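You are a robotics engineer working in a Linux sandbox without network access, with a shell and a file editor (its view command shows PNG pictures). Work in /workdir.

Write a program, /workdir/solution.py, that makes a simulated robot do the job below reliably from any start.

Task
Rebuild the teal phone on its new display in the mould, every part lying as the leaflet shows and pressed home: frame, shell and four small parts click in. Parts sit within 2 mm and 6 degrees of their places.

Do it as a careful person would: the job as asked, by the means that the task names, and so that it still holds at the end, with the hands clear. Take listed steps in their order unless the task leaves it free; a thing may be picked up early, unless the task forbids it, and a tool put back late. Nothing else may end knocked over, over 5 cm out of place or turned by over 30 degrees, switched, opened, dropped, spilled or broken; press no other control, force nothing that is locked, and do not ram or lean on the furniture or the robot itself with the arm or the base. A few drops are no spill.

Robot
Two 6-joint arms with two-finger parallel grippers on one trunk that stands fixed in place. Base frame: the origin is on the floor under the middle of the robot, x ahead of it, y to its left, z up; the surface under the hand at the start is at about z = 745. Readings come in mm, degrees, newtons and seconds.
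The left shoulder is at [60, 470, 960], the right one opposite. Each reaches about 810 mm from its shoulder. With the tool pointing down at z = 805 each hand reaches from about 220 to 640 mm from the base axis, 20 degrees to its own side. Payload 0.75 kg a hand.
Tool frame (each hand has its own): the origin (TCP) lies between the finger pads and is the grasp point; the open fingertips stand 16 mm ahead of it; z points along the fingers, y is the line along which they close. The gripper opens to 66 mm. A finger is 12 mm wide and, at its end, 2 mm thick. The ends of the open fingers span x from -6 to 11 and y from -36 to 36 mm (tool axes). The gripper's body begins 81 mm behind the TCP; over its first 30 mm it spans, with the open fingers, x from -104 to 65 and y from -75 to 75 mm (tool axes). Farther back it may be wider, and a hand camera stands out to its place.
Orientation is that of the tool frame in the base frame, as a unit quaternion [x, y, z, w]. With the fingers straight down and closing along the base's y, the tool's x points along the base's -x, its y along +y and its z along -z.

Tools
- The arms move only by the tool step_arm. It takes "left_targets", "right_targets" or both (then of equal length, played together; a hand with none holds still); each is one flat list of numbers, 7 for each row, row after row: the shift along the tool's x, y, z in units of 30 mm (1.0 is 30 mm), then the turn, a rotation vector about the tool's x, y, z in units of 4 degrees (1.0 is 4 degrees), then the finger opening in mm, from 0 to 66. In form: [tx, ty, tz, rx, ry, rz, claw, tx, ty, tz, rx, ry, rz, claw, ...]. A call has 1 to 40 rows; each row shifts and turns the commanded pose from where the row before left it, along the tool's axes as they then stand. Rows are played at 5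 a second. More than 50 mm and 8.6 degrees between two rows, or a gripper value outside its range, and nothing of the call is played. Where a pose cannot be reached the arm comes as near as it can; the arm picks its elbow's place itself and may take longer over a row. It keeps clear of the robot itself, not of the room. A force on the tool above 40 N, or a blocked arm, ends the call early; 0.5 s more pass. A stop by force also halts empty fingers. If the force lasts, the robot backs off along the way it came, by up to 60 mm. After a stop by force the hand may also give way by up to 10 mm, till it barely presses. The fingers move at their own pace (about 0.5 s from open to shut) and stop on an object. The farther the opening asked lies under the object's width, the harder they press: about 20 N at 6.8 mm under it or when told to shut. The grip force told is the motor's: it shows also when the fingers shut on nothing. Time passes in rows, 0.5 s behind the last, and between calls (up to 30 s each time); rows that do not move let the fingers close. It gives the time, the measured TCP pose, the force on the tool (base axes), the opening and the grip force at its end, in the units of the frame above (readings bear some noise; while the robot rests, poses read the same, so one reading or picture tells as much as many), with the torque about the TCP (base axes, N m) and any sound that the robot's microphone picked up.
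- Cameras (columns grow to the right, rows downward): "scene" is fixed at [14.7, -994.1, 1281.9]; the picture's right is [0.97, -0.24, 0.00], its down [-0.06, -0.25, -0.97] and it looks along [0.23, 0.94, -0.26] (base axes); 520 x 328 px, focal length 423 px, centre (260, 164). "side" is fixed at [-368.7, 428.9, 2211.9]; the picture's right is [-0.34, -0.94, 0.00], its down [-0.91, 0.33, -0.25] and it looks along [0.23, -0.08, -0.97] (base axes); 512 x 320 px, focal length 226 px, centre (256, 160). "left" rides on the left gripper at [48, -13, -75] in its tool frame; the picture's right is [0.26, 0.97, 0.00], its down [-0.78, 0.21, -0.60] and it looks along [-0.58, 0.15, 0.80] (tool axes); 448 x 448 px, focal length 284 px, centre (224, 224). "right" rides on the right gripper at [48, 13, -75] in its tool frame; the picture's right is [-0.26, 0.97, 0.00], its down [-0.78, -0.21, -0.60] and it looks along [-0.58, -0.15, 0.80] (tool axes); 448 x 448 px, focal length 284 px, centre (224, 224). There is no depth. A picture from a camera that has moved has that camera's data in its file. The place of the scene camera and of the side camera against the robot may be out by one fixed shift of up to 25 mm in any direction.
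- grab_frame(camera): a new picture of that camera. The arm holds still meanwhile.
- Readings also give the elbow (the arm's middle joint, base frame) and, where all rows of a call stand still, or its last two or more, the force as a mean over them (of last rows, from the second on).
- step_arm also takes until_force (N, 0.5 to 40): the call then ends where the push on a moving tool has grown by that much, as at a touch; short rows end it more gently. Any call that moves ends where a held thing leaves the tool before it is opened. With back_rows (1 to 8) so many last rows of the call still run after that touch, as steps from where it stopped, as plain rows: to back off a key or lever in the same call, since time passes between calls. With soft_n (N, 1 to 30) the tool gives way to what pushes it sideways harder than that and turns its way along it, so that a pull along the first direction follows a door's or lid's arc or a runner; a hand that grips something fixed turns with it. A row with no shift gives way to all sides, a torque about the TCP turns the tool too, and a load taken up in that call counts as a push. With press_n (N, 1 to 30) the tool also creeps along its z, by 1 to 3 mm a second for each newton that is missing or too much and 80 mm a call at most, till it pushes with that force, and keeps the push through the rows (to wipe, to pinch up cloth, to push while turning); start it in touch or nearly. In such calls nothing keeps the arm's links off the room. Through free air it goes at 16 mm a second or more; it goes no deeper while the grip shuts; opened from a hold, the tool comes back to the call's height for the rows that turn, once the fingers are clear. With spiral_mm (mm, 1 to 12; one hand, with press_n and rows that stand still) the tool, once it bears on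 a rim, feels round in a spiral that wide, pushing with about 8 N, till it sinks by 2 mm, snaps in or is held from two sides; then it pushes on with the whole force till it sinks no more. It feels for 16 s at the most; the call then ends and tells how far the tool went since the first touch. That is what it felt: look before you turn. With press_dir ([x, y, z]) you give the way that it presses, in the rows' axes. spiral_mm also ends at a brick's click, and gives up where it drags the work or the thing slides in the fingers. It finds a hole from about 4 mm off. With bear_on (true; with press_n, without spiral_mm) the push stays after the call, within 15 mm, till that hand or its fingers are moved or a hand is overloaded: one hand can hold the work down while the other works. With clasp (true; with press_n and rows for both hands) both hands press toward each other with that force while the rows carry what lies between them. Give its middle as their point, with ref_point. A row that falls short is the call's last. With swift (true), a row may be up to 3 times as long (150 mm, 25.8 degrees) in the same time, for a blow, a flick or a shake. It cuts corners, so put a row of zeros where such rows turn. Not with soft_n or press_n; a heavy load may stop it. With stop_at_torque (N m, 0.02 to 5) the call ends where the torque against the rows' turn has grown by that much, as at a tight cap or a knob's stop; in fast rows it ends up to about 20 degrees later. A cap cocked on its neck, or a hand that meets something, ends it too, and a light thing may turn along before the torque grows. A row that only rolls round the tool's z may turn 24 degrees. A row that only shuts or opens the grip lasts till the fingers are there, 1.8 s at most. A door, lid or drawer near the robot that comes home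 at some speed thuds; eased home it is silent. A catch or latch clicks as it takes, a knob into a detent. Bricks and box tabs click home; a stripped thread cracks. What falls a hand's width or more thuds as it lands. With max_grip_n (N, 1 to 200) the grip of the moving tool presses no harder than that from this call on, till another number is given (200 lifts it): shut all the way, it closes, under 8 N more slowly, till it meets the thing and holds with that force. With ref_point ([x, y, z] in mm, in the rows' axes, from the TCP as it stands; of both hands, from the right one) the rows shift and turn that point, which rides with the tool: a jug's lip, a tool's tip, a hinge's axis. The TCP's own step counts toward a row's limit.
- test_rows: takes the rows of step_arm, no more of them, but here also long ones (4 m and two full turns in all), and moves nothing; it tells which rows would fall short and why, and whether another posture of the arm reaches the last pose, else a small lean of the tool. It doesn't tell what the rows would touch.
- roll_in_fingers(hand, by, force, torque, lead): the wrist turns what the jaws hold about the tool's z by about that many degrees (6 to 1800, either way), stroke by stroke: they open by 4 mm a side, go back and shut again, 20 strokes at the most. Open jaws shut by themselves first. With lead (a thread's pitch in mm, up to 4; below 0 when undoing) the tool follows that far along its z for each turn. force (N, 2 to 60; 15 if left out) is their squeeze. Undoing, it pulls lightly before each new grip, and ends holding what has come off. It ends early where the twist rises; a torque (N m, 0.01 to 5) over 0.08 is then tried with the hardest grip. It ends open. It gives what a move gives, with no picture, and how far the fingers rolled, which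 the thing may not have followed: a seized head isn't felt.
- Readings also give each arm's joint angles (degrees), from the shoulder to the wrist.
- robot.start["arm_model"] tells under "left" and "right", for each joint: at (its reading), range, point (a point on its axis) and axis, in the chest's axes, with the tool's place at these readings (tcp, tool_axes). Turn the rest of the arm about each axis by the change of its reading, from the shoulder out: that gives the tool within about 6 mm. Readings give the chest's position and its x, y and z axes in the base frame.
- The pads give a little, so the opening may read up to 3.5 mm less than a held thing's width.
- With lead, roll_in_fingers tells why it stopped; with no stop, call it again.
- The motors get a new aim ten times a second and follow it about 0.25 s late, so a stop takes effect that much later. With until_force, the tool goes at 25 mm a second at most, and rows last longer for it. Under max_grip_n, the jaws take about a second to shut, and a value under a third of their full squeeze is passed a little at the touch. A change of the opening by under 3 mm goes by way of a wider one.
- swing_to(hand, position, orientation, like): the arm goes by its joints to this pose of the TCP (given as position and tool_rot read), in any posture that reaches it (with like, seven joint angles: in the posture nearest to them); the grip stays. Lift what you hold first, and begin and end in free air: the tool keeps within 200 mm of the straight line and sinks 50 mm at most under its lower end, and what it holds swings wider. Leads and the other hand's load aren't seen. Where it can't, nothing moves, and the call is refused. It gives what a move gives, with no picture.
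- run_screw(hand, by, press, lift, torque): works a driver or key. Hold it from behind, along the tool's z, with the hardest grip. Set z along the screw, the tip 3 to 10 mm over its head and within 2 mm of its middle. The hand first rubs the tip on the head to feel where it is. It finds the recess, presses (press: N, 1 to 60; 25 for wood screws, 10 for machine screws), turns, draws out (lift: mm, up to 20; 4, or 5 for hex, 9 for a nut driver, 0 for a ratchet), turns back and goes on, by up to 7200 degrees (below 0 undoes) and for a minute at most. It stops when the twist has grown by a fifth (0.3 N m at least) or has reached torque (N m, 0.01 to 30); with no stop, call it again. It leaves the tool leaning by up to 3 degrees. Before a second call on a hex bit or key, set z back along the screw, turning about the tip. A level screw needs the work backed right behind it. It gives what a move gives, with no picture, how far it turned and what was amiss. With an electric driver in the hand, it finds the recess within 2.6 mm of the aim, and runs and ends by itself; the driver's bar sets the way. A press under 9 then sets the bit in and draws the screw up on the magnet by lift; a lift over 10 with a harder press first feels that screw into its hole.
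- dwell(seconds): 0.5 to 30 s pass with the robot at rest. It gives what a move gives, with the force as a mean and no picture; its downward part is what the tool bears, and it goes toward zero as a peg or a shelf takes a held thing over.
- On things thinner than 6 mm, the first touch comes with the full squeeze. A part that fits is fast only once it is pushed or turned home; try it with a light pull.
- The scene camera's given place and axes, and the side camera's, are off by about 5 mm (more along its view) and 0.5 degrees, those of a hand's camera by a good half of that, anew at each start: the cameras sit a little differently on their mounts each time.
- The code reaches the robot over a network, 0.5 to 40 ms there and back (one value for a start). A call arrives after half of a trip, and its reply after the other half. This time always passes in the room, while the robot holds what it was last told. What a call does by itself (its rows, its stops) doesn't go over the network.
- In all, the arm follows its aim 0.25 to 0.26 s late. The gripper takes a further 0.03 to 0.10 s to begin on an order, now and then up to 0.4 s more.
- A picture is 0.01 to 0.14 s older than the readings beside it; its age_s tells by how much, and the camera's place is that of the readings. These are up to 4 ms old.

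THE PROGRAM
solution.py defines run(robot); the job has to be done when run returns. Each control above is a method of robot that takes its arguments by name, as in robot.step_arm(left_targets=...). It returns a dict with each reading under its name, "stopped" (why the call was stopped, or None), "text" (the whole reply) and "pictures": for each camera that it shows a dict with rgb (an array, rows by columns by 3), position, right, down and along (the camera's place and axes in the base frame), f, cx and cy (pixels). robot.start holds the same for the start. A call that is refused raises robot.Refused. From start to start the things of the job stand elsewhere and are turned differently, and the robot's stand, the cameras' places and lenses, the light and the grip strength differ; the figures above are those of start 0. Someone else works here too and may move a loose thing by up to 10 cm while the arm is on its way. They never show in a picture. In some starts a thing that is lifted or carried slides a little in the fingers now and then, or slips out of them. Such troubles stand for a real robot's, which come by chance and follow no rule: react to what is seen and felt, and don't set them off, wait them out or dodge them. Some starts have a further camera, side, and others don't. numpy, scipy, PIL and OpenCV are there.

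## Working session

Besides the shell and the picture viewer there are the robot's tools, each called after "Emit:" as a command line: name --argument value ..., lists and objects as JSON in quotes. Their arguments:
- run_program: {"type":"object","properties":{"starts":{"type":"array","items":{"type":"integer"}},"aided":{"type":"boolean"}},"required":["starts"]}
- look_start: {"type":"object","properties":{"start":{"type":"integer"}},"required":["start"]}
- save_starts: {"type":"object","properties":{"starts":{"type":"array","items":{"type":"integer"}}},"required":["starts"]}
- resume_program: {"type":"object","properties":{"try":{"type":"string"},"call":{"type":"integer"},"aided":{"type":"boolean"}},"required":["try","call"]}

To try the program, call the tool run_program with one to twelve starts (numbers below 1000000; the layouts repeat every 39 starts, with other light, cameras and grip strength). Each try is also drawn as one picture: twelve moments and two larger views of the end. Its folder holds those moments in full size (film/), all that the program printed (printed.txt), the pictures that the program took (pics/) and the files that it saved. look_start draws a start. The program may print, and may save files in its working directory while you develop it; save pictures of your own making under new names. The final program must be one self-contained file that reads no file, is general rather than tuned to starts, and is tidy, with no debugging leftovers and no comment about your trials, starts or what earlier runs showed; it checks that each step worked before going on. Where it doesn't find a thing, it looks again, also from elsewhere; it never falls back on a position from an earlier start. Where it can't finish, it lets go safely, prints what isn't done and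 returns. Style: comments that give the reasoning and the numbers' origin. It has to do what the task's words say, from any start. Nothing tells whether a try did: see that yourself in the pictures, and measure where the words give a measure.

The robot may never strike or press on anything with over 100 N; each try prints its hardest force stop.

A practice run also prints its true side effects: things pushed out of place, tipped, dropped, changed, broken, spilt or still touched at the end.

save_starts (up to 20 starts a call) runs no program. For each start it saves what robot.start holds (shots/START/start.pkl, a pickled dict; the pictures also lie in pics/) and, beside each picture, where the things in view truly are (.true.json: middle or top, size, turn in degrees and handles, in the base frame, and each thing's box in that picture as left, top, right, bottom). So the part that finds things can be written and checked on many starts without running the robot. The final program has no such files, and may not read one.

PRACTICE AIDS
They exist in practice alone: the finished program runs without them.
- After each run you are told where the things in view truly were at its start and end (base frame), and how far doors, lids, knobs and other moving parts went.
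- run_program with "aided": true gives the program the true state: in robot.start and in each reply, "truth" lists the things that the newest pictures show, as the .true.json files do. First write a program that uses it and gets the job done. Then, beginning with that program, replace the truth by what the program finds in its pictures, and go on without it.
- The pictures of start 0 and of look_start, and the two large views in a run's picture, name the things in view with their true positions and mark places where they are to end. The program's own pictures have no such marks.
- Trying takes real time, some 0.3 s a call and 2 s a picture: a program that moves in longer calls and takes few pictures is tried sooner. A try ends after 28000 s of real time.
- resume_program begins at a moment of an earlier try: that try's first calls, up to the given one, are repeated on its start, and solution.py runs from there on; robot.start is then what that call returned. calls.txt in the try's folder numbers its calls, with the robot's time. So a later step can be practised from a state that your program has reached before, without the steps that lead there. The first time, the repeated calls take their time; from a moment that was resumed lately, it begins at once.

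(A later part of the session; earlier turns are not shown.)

```bash
cd /workdir; cat src/e_vision.py src/i_run.py src/z_dev.py x11.py
```

```text
# ---------------------------------------------------------------- seeing

FINE = 4  # shapes are drawn this many times finer than the picture


def in_front(polygon, near=20):
    """A polygon in a camera's frame, cut off where it reaches behind the camera."""
    kept = []
    for a, b in zip(polygon, np.roll(polygon, -1, 0)):
        if a[2] >= near:
            kept.append(a)
        if (a[2] >= near) != (b[2] >= near):
            kept.append(a + (b - a) * (near - a[2]) / (b[2] - a[2]))
    return np.array(kept) if kept else polygon


class View:
    """One picture with its camera's pose, and what the shapes would look like in it."""

    def __init__(self, picture, camera=None):
        self.image = np.sqrt(picture['rgb'].astype(np.float32) + 12)  # evens out shadow and glare
        self.focal, self.centre = picture['f'], np.array([picture['cx'], picture['cy']]) - 0.5
        axes = np.array([picture['right'], picture['down'], picture['along']]).T
        self.told = pose(picture['position'], Rotation.from_matrix(axes).as_matrix())
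        self.camera = self.told if camera is None else camera
        self.size = np.array(self.image.shape[1::-1])
        self.hidden = np.zeros(self.image.shape[:2], np.uint8)

    def pixels(self, points):
        """Pixel positions of points given in the camera's frame."""
        return points[..., :2] / np.maximum(points[..., 2:], 1) * self.focal + self.centre

    def project(self, points):
        return self.pixels(carry(inv(self.camera), points))

    def is_clear(self, pixels, margin=0):
        """Whether these pixels lie in the picture and not behind the fingers."""
        inside = np.all((pixels >= margin) & (pixels <= self.size - 1 - margin), -1)
        u, v = np.moveaxis(np.clip(np.rint(pixels), 0, self.size - 1).astype(int), -1, 0)
        return inside & (self.hidden[v, u] == 0)

    def hide(self, points):
        """Leave out of account what lies behind the body with these corners."""
        hull = cv2.convexHull(np.rint(self.project(points)).astype(np.int32))
        cv2.polylines(cv2.fillConvexPoly(self.hidden, hull, 1), [hull], True, 1, 2)

    def draw(self, bodies, ground=GREEN, window=None):
        """Paint (shape, pose) pairs in order. Gives the colours, and which slab shows at each fine pixel."""
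        low, high = window if window is not None else (np.zeros(2, int), self.size)
        shape = tuple((high - low)[::-1] * FINE)
        colours, owner = np.empty(shape + (3,), np.uint8), np.zeros(shape, np.int16)
        colours[:] = ground
        number = 0
        for slabs, place in bodies:
            to_camera = inv(self.camera) @ place
            for slab in slabs:
                number += 1
                for faces, colour in ((slab.flanks, slab.side), (slab.lids, slab.top)):
                    if not len(faces):
                        continue
                    faces = carry(to_camera, faces)
                    if len(faces) == 1:
                        faces = in_front(faces[0])[None]
                    fine = (self.pixels(faces) - low + 0.5) * FINE - 0.5
                    after = np.roll(fine, -1, 1)
                    facing = (fine[..., 0] * after[..., 1] - fine[..., 1] * after[..., 0]).sum(1) < 0
                    shown = (fine.max(1) > 0).all(1) & (fine.min(1) < shape[::-1]).all(1)
                    for polygon in np.rint(fine[facing & shown & (faces[..., 2].min(1) > 15)] * 16).astype(np.int32):
                        cv2.fillConvexPoly(colours, polygon, colour, shift=4)
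                        cv2.fillConvexPoly(owner, polygon, number, shift=4)
        small = cv2.resize(colours, tuple(high - low), interpolation=cv2.INTER_AREA).astype(np.float32)
        return np.sqrt(cv2.GaussianBlur(small, (0, 0), 0.7) + 12), owner


def cross_sections(image, pixels, normals, offsets):
    """The image's colours along each normal, averaged over three lines side by side."""
    along = normals[:, ::-1] * (1, -1)
    lines = pixels[:, None] + normals[:, None] * offsets[:, None]
    return sum(cv2.remap(image, (lines + k * along[:, None]).astype(np.float32), None, cv2.INTER_LINEAR,
                         borderMode=cv2.BORDER_REPLICATE) for k in (-1, 0, 1)) / 3


class Edges:
    """Points on the shapes' visible edges, each with how well the picture matches at shifts across it."""

    def __init__(self, view, bodies, wanted, reach):
        rows, number = [np.zeros((0, 9))], 0
        for index, (slabs, place) in enumerate(bodies):
            for slab in slabs:
                number += 1
                if index in wanted:
                    s = slab.samples
                    rows.append(np.c_[carry(place, s[:, :3]), s[:, 3:6] @ place[:3, :3].T, s[:, 6],
                                      np.tile((number, index), (len(s), 1))])
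        rows = np.concatenate(rows)
        points = carry(inv(view.camera), rows[:, :3])
        outward = rows[:, 3:6] @ view.camera[:3, :3]
        up = np.array([place[:3, 2] for _, place in bodies])[rows[:, 8].astype(int)] @ view.camera[:3, :3]
        pixels = view.pixels(points)
        normals = (view.pixels(points + np.cross(up, outward) * 0.1) - pixels)[:, ::-1] * (-1, 1)
        normals /= norm(normals, axis=1, keepdims=True) + 1e-9
        keep = (points[:, 2] > 20) & ((rows[:, 6] == 0) | ((outward * points).sum(1) < 0))
        for offset in (-2.5, 0, 2.5):
            keep &= view.is_clear(pixels + offset * normals, 1)
        self.shifts = np.arange(-reach, reach + 0.25, 0.5)
        self.scores = np.zeros((0, len(self.shifts)))
        if keep.any():
            low = np.maximum(pixels[keep].min(0).astype(int) - 8, 0)
            drawn, owner = view.draw(bodies, GREEN, (low, np.minimum(pixels[keep].max(0).astype(int) + 9, view.size)))
            u, v = np.rint((pixels[keep] - low + 0.5) * FINE - 0.5).astype(int).T
            model = cross_sections(drawn, pixels[keep] - low, normals[keep], np.arange(-6, 7) / 2)
            model -= model.mean(1, keepdims=True)
            contrast = norm(model, axis=(1, 2))
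            # An edge counts if nothing drawn later covers it and it stands out from what lies behind.
            shows = (cv2.dilate(owner, np.ones((5, 5)))[v, u] == rows[keep, 7]) & (contrast > 2)
            keep[keep] = shows
        self.points, self.pixels, self.normals = rows[keep, :3], pixels[keep], normals[keep]
        self.slab, self.body, self.rows = rows[keep, 7].astype(int), rows[keep, 8].astype(int), rows[keep]
        if keep.any():
            model, contrast = model[shows], contrast[shows, None]
            seen = cross_sections(view.image, self.pixels, self.normals, np.arange(-reach - 3, reach + 3.25, 0.5))
            seen = np.lib.stride_tricks.sliding_window_view(seen, 13, axis=1)
            seen = seen - seen.mean(3, keepdims=True)
            # Normalised correlation, damped where the picture is much fainter than the model.
            spread = np.sqrt((seen ** 2).sum((2, 3)) + 0.5 + (0.2 * contrast) ** 2)
            self.scores = np.einsum('nsck,nkc->ns', seen, model) / contrast / spread

    def match(self, expected, width):
        """For each point the best matching shift near the expected one, and a weight for it."""
        s = self.scores
        peaks = (s[:, 1:-1] >= s[:, :-2]) & (s[:, 1:-1] >= s[:, 2:])
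        merit = np.clip(s[:, 1:-1] - 0.4, 0, 1) ** 2 * peaks
        best = np.argmax(merit / (1 + ((self.shifts[1:-1] - expected[:, None]) / width) ** 2), 1)
        left, top, right = (s[np.arange(len(s)), best + k] for k in range(3))
        found = self.shifts[best + 1] + 0.25 * (right - left) / np.maximum(2 * top - left - right, 1e-6)
        found += 0.5 / FINE  # filled polygons come out half a fine pixel too large
        weight = merit[np.arange(len(s)), best] / 0.25 / (1 + ((found - expected) / width) ** 2) ** 2
        return np.where(weight > 0, found, expected), np.minimum(weight, 1)

    def slopes(self, view, pivot):
        """How far each point moves across its edge as its body shifts and turns in the pivot's frame."""
        to_camera = inv(view.camera) @ pivot
        local = carry(inv(pivot), self.points)
        points = carry(to_camera, local)
        pull = np.c_[self.normals, -(self.normals * points[:, :2]).sum(1) / points[:, 2]] * view.focal / points[:, 2:]
        pull = pull @ to_camera[:3, :3]
        return np.c_[pull, np.cross(local, pull) * np.pi / 180]


Fit = namedtuple('Fit', 'motion share count doubt')


def spread(*deviations):
    return np.diag(np.square(deviations))


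def align(views, bodies, wanted, pivot, leeway, reaches):
    """Find the motion of the wanted bodies, as one, that brings their edges onto those in the pictures.

    leeway: the covariance of their shift along and turn about the pivot's axes. reaches: pixels
    searched in each pass. Gives the motion, the share of the edge points that agree with it, their
    number, and the covariance that is left."""
    prior, motion = np.linalg.inv(leeway), np.eye(4)
    for reach in reaches:
        moved = [(slabs, motion @ place if k in wanted else place) for k, (slabs, place) in enumerate(bodies)]
        edges = [Edges(view, moved, wanted, reach) for view in views]
        if min(len(edge.points) for edge in edges) < 4:
            return Fit(motion, 0.0, 0, leeway)
        parts = [edge.slopes(view, motion @ pivot) for edge, view in zip(edges, views)]
        slopes, so_far, step = np.concatenate(parts), twist(inv(pivot) @ motion @ pivot), np.zeros(6)
        for width in np.geomspace(reach, 0.7, 8):
            found, weight = np.hstack([edge.match(part @ step, width) for edge, part in zip(edges, parts)])
            weighted = slopes.T * weight / max(0.6, width / 2) ** 2  # edges are good to about 0.6 px
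            information = weighted @ slopes + prior
            step = np.linalg.solve(information, weighted @ found - prior @ so_far)
        motion = motion @ pivot @ untwist(step) @ inv(pivot)
    return Fit(motion, np.mean(weight > 0.15), np.sum(weight > 0.15), np.linalg.inv(information))


def from_above(view, plane, half, scale):
    """The picture laid onto a plane: a square map of this half width (mm) at scale mm a pixel."""
    ticks = np.arange(-round(half / scale), round(half / scale) + 1) * scale
    grid = np.stack(np.meshgrid(ticks, -ticks) + (np.zeros((len(ticks),) * 2),), -1)
    points = carry(inv(view.camera) @ plane, grid)
    pixels = view.pixels(points)
    coarser = scale * view.focal / norm(plane[:3, 3] - view.camera[:3, 3])
    image = cv2.GaussianBlur(view.image, (0, 0), coarser / 2) if coarser > 1.2 else view.image
    return cv2.remap(image, pixels.astype(np.float32), None, cv2.INTER_LINEAR), \
        view.is_clear(pixels) & (points[..., 2] > 20)


def search(view, bodies, centre, height, size, half, yaws, scale, ground=GREEN):
    """Slide and turn a drawing of the bodies (posed about their own origin) over the picture.

    They are sought within half of centre, their main face lying height above it; size is the radius
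    that the drawing covers. Gives the best pose and its correlation."""
    plane = flat(*centre[:2], centre[2] + height)
    seen, clear = from_above(view, plane, half + size, scale)
    backdrop = np.sqrt(np.array(ground, np.float32) + 12)
    seen = (seen - backdrop) * clear[..., None]
    n = 2 * round(size / scale) + 1
    above = View(dict(rgb=np.zeros((n, n, 3)), f=1e5 / scale, cx=n / 2, cy=n / 2, position=(0, 0, 1e5),
                      right=(1, 0, 0), down=(0, -1, 0), along=(0, 0, -1)))
    drawing = above.draw(bodies, ground)[0] - backdrop
    best = (-1, None)
    for yaw in yaws:
        turned = cv2.warpAffine(drawing, cv2.getRotationMatrix2D(((n - 1) / 2,) * 2, float(yaw), 1), (n, n))
        turned -= turned.mean((0, 1))
        region = cv2.dilate((np.abs(turned - turned[0, 0]).sum(2) > 0.3).astype(np.float32), np.ones((9, 9)))
        score = masked_correlation(seen, clear.astype(np.float32), turned, region)
        row, column = np.unravel_index(np.argmax(score), score.shape)
        if score[row, column] > best[0]:
            middle = (len(score) - 1) / 2
            best = score[row, column], flat(centre[0] + (column - middle) * scale,
                                            centre[1] - (row - middle) * scale, centre[2], yaw)
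    return best[1], best[0]


def masked_correlation(seen, clear, drawing, region):
    """Normalised correlation over the pixels that are both in the drawing's region and in clear view."""
    def slide(a, b):
        return cv2.matchTemplate(np.ascontiguousarray(a, np.float32), np.ascontiguousarray(b, np.float32), cv2.TM_CCORR)

    drawing = drawing * region[..., None]
    count = slide(clear, region) + 1
    product, seen_power = slide(seen, drawing), slide((seen ** 2).sum(2), region)
    drawn_power = slide(clear, (drawing ** 2).sum(2))
    for k in range(3):
        seen_sum, drawn_sum = slide(seen[..., k], region), slide(clear, drawing[..., k])
        product -= seen_sum * drawn_sum / count
        seen_power -= seen_sum ** 2 / count
        drawn_power -= drawn_sum ** 2 / count
    drawn_power = np.maximum(drawn_power, 0) + 1
    score = product / np.sqrt((np.maximum(seen_power, 0) + 0.1 * drawn_power) * drawn_power)
    return score * np.minimum(count / region.sum() / 0.7, 1)  # mostly hidden matches count less


def dark_edge(image, pixels, normals, reach):
    """How far along each normal the picture steps from finger black to something lighter, and by how much."""
    offsets = np.arange(-reach, reach + 0.1, 0.25)
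    grey = cross_sections(image, pixels, normals, offsets).mean(2)
    rise = (grey[:, 8:] - grey[:, :-8]) * (grey[:, :-8] < np.median(grey.min(1)) + 3.5)
    around = np.clip(rise.argmax(1), 5, rise.shape[1] - 6)[:, None] + np.arange(-5, 6)
    peak = np.take_along_axis(rise, around, 1)
    peak = np.maximum(peak - peak.max(1, keepdims=True) / 2, 0) + 1e-9
    return (peak * offsets[around + 4]).sum(1) / peak.sum(1), rise.max(1)



def run(robot):
    job = Job(robot)
    try:
        job.prepare()
        for step in STEPS:
            job.fit(step)
    except Stuck as reason:
        missing = ', '.join(NAMES[step.part] for step in STEPS if step.part not in job.done)
        print(f'Stopped, because {reason}. Not done: {missing}.')
    job.finish()
    if len(job.done) == len(STEPS):
        sprung = job.clicks() < sum(step.clicks for step in STEPS)
        print('Not done: a clip has sprung open again.' if sprung else 'The phone is rebuilt.')
import pickle,time
LOG=[];HANDS={}
def fmt(a):
    if isinstance(a,np.ndarray):return '['+' '.join(f'{x:.2f}' if abs(x)<10 else f'{x:.1f}' for x in a.ravel())+']'
    return f'{a:.2f}' if isinstance(a,(float,np.floating)) else str(a)
CALLS=[0,0.]
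def log(*a):
    s=f'{CALLS[0]} {CALLS[1]:.0f}s '+' '.join(fmt(x) for x in a);LOG.append(dict(k='log',s=s))
    with open('log.txt','a') as f:f.write(s+'\n')
_note=Arm.note
def note(self,reply):
    _note(self,reply)
    if reply is self.robot.start and not hasattr(self,'command'):return
    CALLS[0]+=1;CALLS[1]=reply['t']
    extra=[l for l in reply['text'].split('\n') if not l.startswith(('t:','truth','picture','left_','right_','chest ','left joints','right joints'))]
    if extra or reply.get('stopped'):log('TEXT',extra,reply.get('stopped'))
    LOG.append(dict(k='arm',n=CALLS[0],t=reply['t'],h=self.side,pose=self.pose,tool=self.tool,cmd=self.command,F=self.force,M=np.array(reply[self.side+'_torque']),q=reply[self.side+'_joint angles'],op=self.opening,grip=self.grip,ff=reply[self.side+'_finger_force']))
Arm.note=note
_look=Hand.look
def look(self):
    v=_look(self);CALLS[0]+=1
    v.entry=dict(k='pic',n=CALLS[0],h=self.side,pic=dict(png=cv2.imencode('.png',np.rint(v.image**2-12).astype(np.uint8))[1].tobytes(),f=v.focal,cx=224,cy=224,position=v.told[:3,3],right=v.told[:3,0],down=v.told[:3,1],along=v.told[:3,2]),cam=v.camera,hidden=np.packbits(v.hidden),tool=self.tool,pose=self.pose,mount=self.mount,op=self.opening,tag='')
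    LOG.append(v.entry);return v
Hand.look=look
_listen=Arm.listen
def listen(self,reply):
    _listen(self,reply)
    if reply.get('truth') and reply.get('pictures'):
        T=reply['truth'];T=T['things'] if isinstance(T,dict) else T
        LOG.append(dict(k='truth',n=CALLS[0]+1,things=T))
        for t in T:TRUTH[t['name']]=t
Arm.listen=listen
TRUTH={}
TN=dict(display='small display',frame='mid frame',vib='vibration motor',selfie='selfie camera',ear='earpiece',main='main board',shield='shield lid',cam='main camera',charge='charging board',speaker='loudspeaker',jack='headphone jack',batt='slim battery',shell='teal phone shell',glass='camera glass')
def truth(part):
    t=TRUTH.get(TN[part]);return 'T' if t is None else f"T {t['centre']} yaw {t['yaw']} tilt {t.get('tilt')} {t.get('foot_top_z')}"

def save(job,name):
    rb=job.left.robot;st={}
    for h in(job.left,job.right):st[h.side]={k:v for k,v in h.__dict__.items() if k!='robot'}
    st['job']={k:v for k,v in job.__dict__.items() if k not in('left','right','bench')};st['parts']=job.bench.parts;st['calls']=list(CALLS)
    pickle.dump(st,open(f'state_{name}.pkl','wb'));log('SAVED',name)
def restore(robot,path):
    st=pickle.load(open(path,'rb'));job=Job.__new__(Job);job.__dict__.update(st['job']);job.bench=Bench();job.bench.parts=st['parts'];CALLS[:]=st['calls']
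    for side in('left','right'):
        h=Hand.__new__(Hand);h.__dict__.update(st[side]);h.robot=robot;setattr(job,side,h)
    return job
def dump():
    names={id(v):k for k,v in SHAPES.items()}
    for e in LOG:
        if 'bodies' in e:e['bodies']=[(names.get(id(s),s),p) for s,p in e['bodies']]
    pickle.dump(LOG,open('log.pkl','wb'))
DROP=dict(p=0,n={},rng=np.random.default_rng(1),at=None)
def hop(job,hand,k,count,place):
    e=((hand.tool@hand.held)-place)[:3,3];DROP.setdefault('e',[]).append(e)
    if k==0:
        DROP['e']=[e];DROP['at']=None
        if DROP['n'].get(hand.part,0)<2 and count>12 and DROP['rng'].random()<DROP['p']:DROP['at']=4*DROP['rng'].integers(0,count//4+1)
    if k==count-1:E=np.array(DROP['e']);log('carried',count//4,'z',E[:,2].min(),E[:,2].max(),'xy',np.abs(E[:,:2]).max())
    if k==DROP['at']:
        r=DROP['rng'];DROP['n'][hand.part]=DROP['n'].get(hand.part,0)+1
        hand.go(flat(*r.uniform(-8,8,2),r.uniform(1,6))@place@flat(yaw=r.normal()*8)@inv(hand.held))
        log('DROPTEST',hand.part,k//4,count//4);hand.part=None;hand.fingers(min(66,hand.span+20));raise Astray(hand.tool@hand.held)
_add=Stray.add
def add(self,view,bodies,before=None):
    LOG.append(dict(k='add',part=self.part,first=not self.views,n=view.entry['n'],cam=view.camera,hidden=np.packbits(view.hidden),bodies=bodies,table=self.relief.table,
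        before=before and (before.entry['n'],before.camera,np.packbits(before.hidden))))
    _add(self,view,bodies,before)
Stray.add=add
_guesses=Stray.guesses
def guesses(self,centres,reach):
    t=time.process_time();G=_guesses(self,centres,reach);LOG.append(dict(k='guesses',centres=centres,reach=reach,G=G,n=CALLS[0],t=time.process_time()-t));return G
Stray.guesses=guesses
SAB=dict(on=None,pull=None,skip=0)
def FLIP(part):return pose((0,0,2*half_size(part)[2]),turn((180,0,0)))
_g2=Stray.guesses
def guesses2(self,centres,reach):
    G=_g2(self,centres,reach)
    if SAB['on']==self.part:
        t=TRUTH.get(TN[self.part],{}).get('tilt') or 0
        if t>140:SAB['on']=None;SAB['pull']=self.part;log('SABOTAGED')
        else:G=[(s,g@FLIP(self.part)) for s,g in G]
    return G
Stray.guesses=guesses2
_cg=Job.choose_grasp
def cg(self,hand,step,place,relief):
    if SAB['pull']==step.part and step.part not in self.bench.blocks and relief.is_on_table(place):
        SAB['pull']=None;SAB['skip']=25;log('PULLTEST');return None
    return _cg(self,hand,step,place,relief)
Job.choose_grasp=cg
_cl=Relief.clearings
def cl(self,*a):
    n,SAB['skip']=SAB['skip'],0
    return islice(_cl(self,*a),n,None)
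Relief.clearings=cl
def run(robot):
  try:
    seed=int(abs(robot.start['left_position'][0])*10+abs(robot.start['right_position'][1])*10)
    sab,extra={3846:(['vib','speaker'],[]),5298:(['selfie','jack'],[]),4959:(['ear','charge'],[]),3940:(['cam','shield'],['main']),5053:(['glass'],['shell'])}.get(seed,([],[]))
    import os;log('MODE',seed,sab,os.getcwd())
    J=Job(robot);J.prepare()
    for step in STEPS:
        part=step.part
        if sab and part not in sab+extra+['display','frame']:continue
        if part in sab:
            b=J.bench;b.blocks[part],place=as_block(part,b.pose_of(J.right,part)@FLIP(part));b.parts['modules'][part]=inv(J.right.place['modules'])@place;SAB['on']=part
        t0=CALLS[1]
        if sab:
            _f=Job.fetch
            def limited(self,hand,step):
                if CALLS[1]-t0>900:raise Stuck('test time')
                return _f(self,hand,step)
            Job.fetch=limited
        try:J.fit(step);log('DONE',part)
        except Stuck as e:
            log('STUCK',repr(e))
            if part in('display','frame','main','shell'):break
            for h in(J.left,J.right):
                if h.part:h.part=None;h.fingers(66)
            for p in J.bench.parts.values():p.pop(part,None)
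        if sab:Job.fetch=_f
    J.finish();log('FINISHED',J.clicks(),len(J.done))
  except (Trouble,Stuck) as e:log('STUCK',repr(e))
  except Exception:
    import traceback;log('CRASH',traceback.format_exc())
  finally:dump()
```

```bash
cd /workdir; cat src/f_hand.py src/g_bench.py
```

```text
# ---------------------------------------------------------------- the hands

# A finger as the hand camera shows it: tool x, distance out from the finger's inner face, tool z.
FINGER_EDGES = np.array([[(14.61, 15.36, -15), (8.08, 2.78, 15.83)], [(8.38, 0.02, 15.83), (-1.53, 0.02, 15.91)],
                         [(-1.53, 0.02, 15.91), (-17.7, 4.44, -30)]])
FINGER_BODY = np.array([(8.4, 0, 15.9), (8.1, 2.8, 15.9), (-1.5, 0, 15.9), (-1.5, 2.8, 15.9),
                        (22.4, 6.6, -52), (22.4, 30.5, -52), (-25.7, 6.6, -52), (-25.7, 30.5, -52)])
TIP = np.array([3.4, 0, 15.9])  # midway between the fingertips' ends


def on_finger(points, side, opening):
    return (points + (0, opening / 2, 0)) * (1, side, 1)


@cache
def fingers_and_body(opening, shut):
    """Points in the tool that fill the room which the fingers sweep between two openings, and the body's front."""
    points = [(x, side * y, TIP[2] - up) for up in (0, 4, 8, 14, 22, 32) for side in (-1, 1)
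              for x in np.linspace(-1.5 - 0.35 * up, 8.4 + 0.21 * up, 5)
              for y in np.linspace(shut / 2, opening / 2 + 2.8 + 0.41 * up, 5)]
    return np.r_[points, lifted(lattice(175, 156, 6) - (19.5, 0), -75)]


def gripping(place, yaw, height=0, lean=0):
    """The tool's pose with its fingertips at this height over a place."""
    return place @ flat(z=height, yaw=yaw) @ pose(axes=turn((0, lean, 0)) @ DOWN) @ pose(-TIP)


class Hand(Arm):
    """An arm with its camera, and what it has learnt from its pictures.

    The readings are off by millimetres and degrees, mostly because each joint's zero is off. A Kalman filter
    follows these six errors together with the stations' places (x, y, z and yaw each). The waist's error is taken
    as nil, so each hand has places of its own."""

    def __init__(self, robot, side):
        super().__init__(robot, side)
        self.mount = inv(self.pose) @ View(robot.start['pictures'][side]).told
        self.bias, self.place, self.unsure = np.zeros(6), {}, set()  # unsure: stations that must be sought anew
        self.doubt = spread(0, 0.6, 0.6, 2.5, 2.5, 4, *[0] * 4 * len(STATIONS))
        self.free = []  # the upward force read (the joints' friction) at each step of a free descent
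        self.local = np.eye(4)  # what the last picture showed beyond the joints' errors

    @property
    def tool(self):
        """Where the tool truly is."""
        return self.local @ self.forward(self.joints(self.pose) + self.bias)

    @property
    def tip(self):
        return carry(self.tool, TIP)

    def look(self):
        self.local = np.eye(4)
        reply = self.robot.grab_frame(camera=self.side)
        self.listen(reply)
        view = View(reply['pictures'][self.side], self.tool @ self.mount)
        for side in (-1, 1):
            view.hide(carry(self.tool, on_finger(FINGER_BODY, side, self.opening)))
        view.opening, view.fingers = self.grip, view.hidden.copy()
        if self.part:
            view.hide(corners(self.part, self.tool @ self.held))
        return view

    def loosen(self, station, shift, yaw, height=0):
        """Allow for a station having moved by about so much."""
        k = 6 + 4 * STATIONS.index(station)
        self.doubt[k:k + 4, k:k + 4] += spread(shift, shift, height, yaw)

    def fix(self, view, station, bodies):
        """Learn from a picture of a station, given as bodies in its own axes. Tells whether it was recognised."""
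        pivot, place, k = pose(self.tip), self.place[station], 6 + 4 * STATIONS.index(station)
        effect = np.zeros((6, len(self.doubt)))  # how the station seems to move with each unknown
        effect[:, :6] = -self.gearing(self.joints(self.pose) + self.bias, self.tip)
        effect[:3, k:k + 3], effect[5, k + 3] = np.eye(3), 1
        effect[:3, k + 3] = np.cross((0, 0, np.pi / 180), self.tip - place[:3, 3])
        leeway = effect @ self.doubt @ effect.T + spread(0.3, 0.3, 0.3, 0.15, 0.15, 0.15)
        pixels = 2 * np.sqrt(np.trace(leeway[:3, :3])) * view.focal / (view.camera[2, 3] - TABLE) + 3
        reaches = [reach for reach in (16, 9) if reach < 1.5 * pixels] + [5, 2]
        fit = align([view], [(slabs, place @ at) for slabs, at in bodies], range(len(bodies)), pivot, leeway, reaches)
        seen = twist(inv(pivot) @ fit.motion @ pivot)
        log('fix', station, reaches[0], fit.share, fit.count, seen, 'sd', np.sqrt(np.diag(fit.doubt)))
        view.entry.update(station=station, cam=inv(fit.motion @ place) @ view.camera, bodies=bodies, share=fit.share)
        if fit.share < 0.42 or fit.count < 12:
            return False
        gain = self.doubt @ effect.T @ np.linalg.inv(leeway)
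        step, tool = gain @ seen, inv(fit.motion @ place) @ self.tool
        # Large steps are good only to first order, and the joints' errors change a little with posture.
        self.doubt += spread(*0.1 * step) - gain @ (leeway - fit.doubt) @ gain.T
        self.doubt[1:6, 1:6] += 0.01 ** 2 * np.eye(5)
        self.bias += step[:6]
        for name, change in zip(STATIONS, step[6:].reshape(-1, 4)):
            if name in self.place:
                self.place[name] = flat(*self.place[name][:3, 3] + change[:3], yaw_of(self.place[name]) + change[3])
        self.local = np.eye(4)
        self.local = self.place[station] @ tool @ inv(self.tool)
        view.camera = self.tool @ self.mount
        return True

    def calibrate(self, views):
        """Fit the camera's place on the hand to the fingers' outlines. Gives the share of them that it explains."""
        steps = np.linspace(0.12, 0.88, 12)[:, None, None]
        samples = (FINGER_EDGES[:, 0] * (1 - steps) + FINGER_EDGES[:, 1] * steps).reshape(-1, 3)
        ahead = samples + 0.01 * np.tile(FINGER_EDGES[:, 1] - FINGER_EDGES[:, 0], (len(steps), 1))
        prior, change = np.diag(1 / np.square([3, 3, 3, 0.3, 0.3, 0.3])), np.zeros(6)
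        for reach in (30, 20, 12, 6, 3, 3):
            slopes, found = [], []
            for view, side in ((view, side) for view in views for side in (-1, 1)):
                def pixels(points, extra=0):
                    return view.pixels(carry(inv(self.mount @ untwist(change + extra)), on_finger(points, side, view.opening)))
                at = pixels(samples)
                normals = (pixels(ahead) - at)[:, ::-1] * (-side, side)
                normals /= norm(normals, axis=1, keepdims=True)
                shift, strength = dark_edge(view.image, at, normals, reach)
                keep = (strength > 1.2) & np.all((at > 2) & (at < view.size - 3), 1)
                slopes.append(np.array([((pixels(samples, k) - at) * normals).sum(1) * 100 for k in np.eye(6) / 100]).T[keep])
                found.append(shift[keep])
            slopes, found, step = np.concatenate(slopes), np.concatenate(found), np.zeros(6)
            for width in np.geomspace(reach, max(reach / 8, 0.3), 8):
                weighted = slopes.T / (1 + ((found - slopes @ step) / width) ** 2) / width ** 2
                step = np.linalg.solve(weighted @ slopes + prior, weighted @ found - prior @ change)
            change += step
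        share = np.sum(np.abs(found - slopes @ step) < 0.5) / (2 * len(views) * len(samples))
        if share > 0.75:
            self.mount = self.mount @ untwist(change)
        return share

    def aim(self, goal, start=None):
        """The command that brings the tool to goal: each joint leads by its friction, the way it turns from start."""
        joints = self.joints(inv(self.local) @ goal)
        way = joints - self.joints(inv(self.local) @ (self.tool if start is None else start))
        return self.forward(self.weightless(joints - self.bias) + STICTION * np.clip(way / 0.1, -1, 1))

    def go(self, goal):
        self.swing(self.aim(goal))

    def travel(self, goal, clear=TABLE + 110, pace=45, **options):
        """Go to a pose far off, keeping the fingertips at least this high on the way."""
        command, start, rows = self.command, self.tool, []
        for stop in (flat(z=max(0, clear - self.tip[2])) @ start, flat(z=max(0, clear - carry(goal, TIP)[2])) @ goal, goal):
            if norm(twist(inv(start) @ stop)) > 1e-6:
                rows += self.line(self.aim(stop, start), pace)
                self.command, start = rows[-1], stop
        self.command = command
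        self.play(rows + rows[-1:], **options)

    def fingers(self, opening, force=200):
        self.grip = float(np.clip(opening, 0, 66))
        self.play([self.command], max_grip_n=force)

    def bearings(self, tool):
        """Level directions at a tool pose, inward and sideways, and how far the tool goes each way for a mm of descent.

        On this slant shoulder, elbow and waist all keep turning one way, so none of them sticks. Going inward
        at twice the rate, the shoulder would stand still."""
        wrist = carry(tool, (0, 0, -HAND))
        outward, reach = self.outward(wrist), norm((wrist - self.shoulder)[:2])
        elbow_alone = np.tan(np.arccos(min(reach / (norm(UPPER_ARM) + FOREARM), 0.97)))
        return np.array([-outward, self.mirror * np.cross((0, 0, 1), outward)]), np.array([min(0.3, elbow_alone / 2), 0.2])

    def slant(self, tool):
        ways, rates = self.bearings(tool)
        return rates @ ways - (0, 0, 1)

    def above(self, goal, height):
        return flat(*-height * self.slant(goal)) @ goal

    def edge_down(self, drop, aside):
        """One short step down, and as nearly so far aside as no joint has to turn back for."""
        ways, rates = self.bearings(self.tool)
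        self.swing(flat(*np.clip(ways @ aside, 0, 2.2 * drop * rates) @ ways - (0, 0, drop)) @ self.command)

    def run_in(self, goal, height):
        """Come down from some 15 mm higher to this height over goal, which takes up the slack in the joints."""
        self.go(self.above(goal, height + 7))
        self.go(self.above(goal, height))
        self.free = [self.force[2]]

    def bearing(self):
        """How hard the hand bears on something. Friction alone reads as about 2.4 N on the way down."""
        return self.force[2] - np.clip(np.median(self.free), 2, 3.5)

    def creep(self, goal, height=0, slanting=True):
        """Come down towards goal, to this height over it or until something bears or clicks. Gives the height left."""
        target, clicks = carry(goal, TIP), self.clicks
        slant = self.slant(goal) if slanting else np.array([0, 0, -1])
        for _ in range(25):
            left = self.tip[2] - target[2]
            if left < height + 0.35 or self.bearing() > 2.5 or self.clicks != clicks:
                break
            if slanting and left > 2:
                self.free.append(self.force[2])
            drop = np.clip(0.55 * (left - height), 0.9, 4)
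            self.edge_down(drop, drop * slant + 0.7 * (target - left * slant - self.tip))
        return self.tip[2] - target[2]

    def push(self, force):
        """Make the fingertips push straight down with this much more force."""
        torques = -force * self.gearing(self.joints(self.pose), carry(self.pose, TIP))[2] * 180 / np.pi / 1000
        self.swing(self.forward(self.joints(self.command) + torques / STIFFNESS))

    def relax(self):
        """Take every joint's command back to the middle of its stiction: the hand stays, and no push is left."""
        self.swing(self.forward(self.weightless(self.joints(self.pose))))

    def haul(self, motion, press):
        """Press on what the fingertips touch, and slide it over the table by this motion."""
        goal = motion @ self.tool
        self.play([self.command] * 2, press_n=press)
        self.play(self.line(self.aim(goal), 10) + [self.aim(goal)] * 8, press_n=press)
        for _ in range(3):
            miss = (goal - self.tool)[:2, 3]
            log('slid', miss, self.force, self.opening)
            if norm(miss) < 12:
                break
            further = flat(*0.8 * miss) @ self.command
            self.play(self.line(further, 5) + [further] * 10, press_n=press)
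        self.relax()  # the arm is wound up by some 30 mm, and would spring on when lifted

    def rise(self, height):
        """Go up from the relaxed state. The first millimetres are by shoulder and wrist alone, which is straightest."""
        start, step = self.tip[2], np.array([0, -0.4, 0, 0, 0.35, 0])
        joints = self.joints(self.command) - STICTION * (0, 1, 0, 0, 0, 0)
        for count in range(1, 5):
            self.swing(self.forward(joints + step * count))
            if self.tip[2] > start + 4:
                break
        self.swing(flat(z=start + height - self.tip[2]) @ self.forward(self.joints(self.command) - STICTION * (0, 0, 1, 0, 0, 0)))

    def vantage(self, point, distance):
        """A tool pose that shows point in the free part of the picture, leaning outward as far as reach demands."""
        outward = self.outward(point)
        ray = self.mount[:3, :3] @ (0, -0.3, 1)
        for lean in range(0, 60, 5):
            axes = turn((0, 0, np.degrees(np.arctan2(outward[1], outward[0])))) @ turn((0, -lean, 0)) @ DOWN
            tool = pose(point - axes @ (self.mount[:3, 3] + distance * ray / norm(ray)), axes)
            if self.spare(tool) > 35:
                break
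        return tool


# ---------------------------------------------------------------- what is where

LYING = spread(1.5, 1.5, 0.02, 0.02, 0.02, 5)  # leeway of a part that lies flat where it is expected
PROPPED = spread(1.5, 1.5, 1.5, 6, 6, 5)  # and of one that may lean on something
NAMES = dict(panels='panel rest', modules='module rest', mould='mould', display='display', frame='mid frame',
             vib='vibration motor', selfie='selfie camera', ear='earpiece', main='main board', shield='shield lid',
             cam='main camera', charge='charging board', speaker='loudspeaker', jack='headphone jack', batt='battery',
             shell='shell', glass='camera glass')


class Bench:
    """Which parts lie on or by each station, posed in its axes; and how the hands find them."""

    def __init__(self):
        self.parts = {station: {part: flat(*at, PEDESTAL) for part, at in parts.items()}
                      for station, parts in WAITING.items()}
        self.route, self.references = None, []  # the last route surveyed, and each picture of it with its tool pose
        self.blocks = {}  # parts that don't lie face up; the pose listed for them is the block's
        self.finds = []  # where the part in work was taken to be after each search

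    def station_of(self, part):
        return next((station for station in STATIONS if part in self.parts[station]), None)

    def pose_of(self, hand, part):
        station = self.station_of(part)
        return hand.place[station] @ self.parts[station][part]

    def corners_of(self, hand, part, scale=1):
        return carry(self.pose_of(hand, part), scale * np.concatenate([slab.corners for slab in self.shape(part)]))

    def shape(self, part):
        return [self.blocks[part].slab] if part in self.blocks else SHAPES[part]

    def bodies(self, station, without=None):
        lying = [(self.shape(part), at) for part, at in self.parts[station].items() if part != without]
        return [(SHAPES[station], np.eye(4))] + lying + [(SHAPES['posts'], np.eye(4))] * (station == 'mould')

    def sight(self, hand, station, near, half):
        """Seek a station in a new picture, within half of a point. Tells whether it was found."""
        view, bodies = hand.look(), self.bodies(station)
        yaws = np.arange(-180, 0 if station == 'mould' else 180, 8)  # the bare mould looks the same both ways round
        place, score = search(view, bodies, near, 0.7 * PEDESTAL, radius(station) + 12, half, yaws, 3)
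        log('sight', station, score, place[:3, 3], yaw_of(place))
        if score < 0.4:
            return False
        hand.loosen(station, 15, 6, 0 if station in hand.place else 3)
        hand.place[station] = flat(*place[:2, 3], hand.place.get(station, place)[2, 3], yaw_of(place))
        return hand.fix(view, station, bodies)

    def locate(self, hand, station, spot):
        """Look over a spot, and then round about it, until the station is found; then look again from right over it."""
        hand.grip = hand.grip if hand.part else 66
        for aside in ((0, 0), (-60, 100), (-60, -100), (100, 0), (0, 0)):
            near = np.r_[np.add(spot, aside), TABLE]
            hand.travel(hand.vantage(near, 330))
            if self.sight(hand, station, near, 220):
                hand.travel(hand.vantage(hand.place[station][:3, 3], 250))
                if hand.fix(hand.look(), station, self.bodies(station)):
                    hand.unsure.discard(station)
                    return
        raise Trouble(f'the {NAMES[station]} was not found')

    def watch(self, hand, station, without=None):
        """Take a picture at a station and learn from it, leaving out the body with these corners, which may have moved.

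        Gives the view, its camera posed in the station's axes, and whether the station was recognised."""
        view = hand.look()
        if without is not None:
            view.hide(without)
        hand.loosen(station, 0.2, 0.1)
        known = hand.fix(view, station, self.bodies(station))
        view.hidden, view.camera = view.fingers, inv(hand.place[station]) @ view.camera
        return view, known

    def confirm(self, hand, station, without=None):
        """Watch a station that has to be there."""
        view, known = self.watch(hand, station, without)
        if not known:
            hand.unsure.add(station)
            raise Trouble(f'the {NAMES[station]} is not where it was')
        return view

    def measure(self, views, station, part, at, leeway, reaches=(7, 3, 2)):
        """Fit one part, expected at this pose in a station's axes, in pictures. Gives its pose and the fit."""
        bodies = self.bodies(station, part)
        fit = align(views, bodies + [(self.shape(part), at)], [len(bodies)], at, leeway, reaches)
        log('measure', part, fit.share, fit.count, twist(inv(at) @ fit.motion @ at))
        return fit.motion @ at, fit

    def follow_phone(self, view):
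        """The phone has some play between the mould's posts: measure where it now lies."""
        lying = self.parts['mould']
        fit = align([view], self.bodies('mould'), range(1, len(lying) + 1), np.eye(4), spread(0.3, 0.3, 0.02, 0.02, 0.02, 0.2), (2, 2))
        log('phone', fit.share, twist(fit.motion))
        if fit.share > 0.6:
            lying.update({part: fit.motion @ at for part, at in lying.items()})

    def surroundings(self, hand, without=None):
        """All that a hand knows of, posed in its own axes."""
        return [(slabs, place @ at) for station, place in hand.place.items() for slabs, at in self.bodies(station, without)]

    def relief(self, hand, without):
        return Relief(self.surroundings(hand, without), np.mean([place[2, 3] for place in hand.place.values()]))

    def survey(self, hand, part, route):
        """Take pictures along the route that a part is to go. Should it slip, it shows as the difference."""
        distance = 150 + 1.7 * radius(part)
        spacing = 0.42 * distance  # so that every spot is seen from two or three sides
        if length_of(route) < spacing:
            sideways = np.cross((0, 0, 1), hand.outward(np.r_[route[0], 0]))[:2]
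            route = route.mean(0) + np.outer((-0.5, 0.5), spacing * sideways)
        self.route, self.references, hand.grip = route, [], 66
        for point in along(route, int(np.ceil(length_of(route) / spacing - 0.01)) + 1)[::-1]:
            tool = hand.vantage(np.r_[point, TABLE + 15], distance)
            hand.travel(tool, TABLE + 60, max_grip_n=200)
            view = hand.look()
            view.hide(self.corners_of(hand, part, 1.2))
            self.references.append((tool, view))

    def seek(self, hand, part, last):
        """Find a part that has gone astray on its route or near its last known pose, and list it with the nearest station."""
        bodies, hand.grip = self.surroundings(hand), 66
        stray = Stray(part, self.relief(hand, part))
        for tool, before in self.references:
            hand.travel(tool, TABLE + 60, max_grip_n=200)
            stray.add(hand.look(), bodies, before)
        refuted = []
        for aside in [None] + sorted(lattice(360, 360, 120), key=norm):
            centres = along(self.route, 6) if aside is None else [last[:2, 3] + aside]
            if aside is not None:
                tools = [hand.vantage(np.r_[centres[0] + (0, side), TABLE + 15], 190 + 1.7 * radius(part)) for side in (-30, 30)]
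                if not on_mat(centres[0], -40) or min(map(hand.spare, tools)) < 5:
                    continue
                for tool in tools:
                    hand.travel(tool, TABLE + 60)
                    stray.add(hand.look(), bodies)
            for score, guess in stray.guesses(centres, 70):
                log('guess', part, score, guess[:3, 3], yaw_of(guess), tilt_of(guess), truth(part))
                # A spot is doubted more each time that it has come to nothing.
                doubt = 0.5 * sum(norm(guess[:2, 3] - spot) < 6 for spot in self.finds + 4 * refuted)
                if score > 1.2 + doubt:
                    if self.examine(hand, stray, guess, yaw_of(last), 2.8 + doubt):
                        return
                    refuted.append(guess[:2, 3])
        raise Stuck(f'the {NAMES[part]} was not found')

    def examine(self, hand, stray, guess, last_yaw, least):
        """Look at a guess closely from two sides. If the part is there, with at least this score, note how it lies."""
        part, station = stray.part, min(hand.place, key=lambda name: norm((hand.place[name] - guess)[:2, 3]))
        outward, views = hand.outward(guess[:3, 3]), []
        top = stray.relief.under(part, level(guess), 45).max()
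        self.blocks.pop(part, None)
        for side in (-80, 80):
            height = max(guess[2, 3] + 22 + radius(part) / 2, top + 12)
            over = gripping(flat(*guess[:2, 3], height), np.degrees(np.arctan2(outward[1], outward[0])) + side) @ flat(x=12)
            if hand.spare(over) < 5:
                over = hand.vantage(guess[:3, 3] + side / 3 * np.cross((0, 0, 1), outward), 130 + radius(part))
            hand.travel(over, TABLE + 45)
            views.append(self.watch(hand, station, corners(part, guess))[0])
        for view in views:
            close = copy.copy(view)
            close.camera = hand.place[station] @ view.camera
            stray.add(close, self.surroundings(hand))
        score, guess = stray.guesses([guess[:2, 3]], 4 + radius(part) / 4)[0]
        log('close', part, score, guess[:3, 3], yaw_of(guess), tilt_of(guess))
        repeat, to_station = REPEATS.get(part, 360), inv(hand.place[station])
        if tilt_of(guess) > 60:
            self.blocks[part], guess = as_block(part, guess)
            repeat = 360 if self.blocks[part].on_side else repeat
        measured, fit = self.measure(views, station, part, to_station @ guess, spread(1, 1, 1, 5, 5, 5), (5, 3, 2))
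        if fit.share > 0.4:
            guess = hand.place[station] @ measured
        if score < least or fit.share <= 0.4 and radius(part) > 20:
            return False
        guess = guess @ flat(yaw=last_yaw + wrap(yaw_of(guess) - last_yaw, repeat) - yaw_of(guess))
        # What is within the errors of lying flat on the ground does lie so.
        ground = stray.relief.under(part, level(guess), -0.5)
        lying = flat(*guess[:2, 3], ground.max(), yaw_of(guess))
        off = (corners(part, guess) - corners(part, lying))[:, 2]
        if np.ptp(off) < 2 and abs(off.mean()) < 2.5 or radius(part) < 20 and np.ptp(ground) < 1.3:
            guess = lying
        log('STRAY', part, station, guess[:3, 3], turn_of(flat(yaw=-yaw_of(guess)) @ guess), yaw_of(guess), self.blocks[part].on_side if part in self.blocks else 'up', truth(part))
        self.parts[station][part] = to_station @ guess
        self.finds.append(guess[:2, 3])
        return True
```

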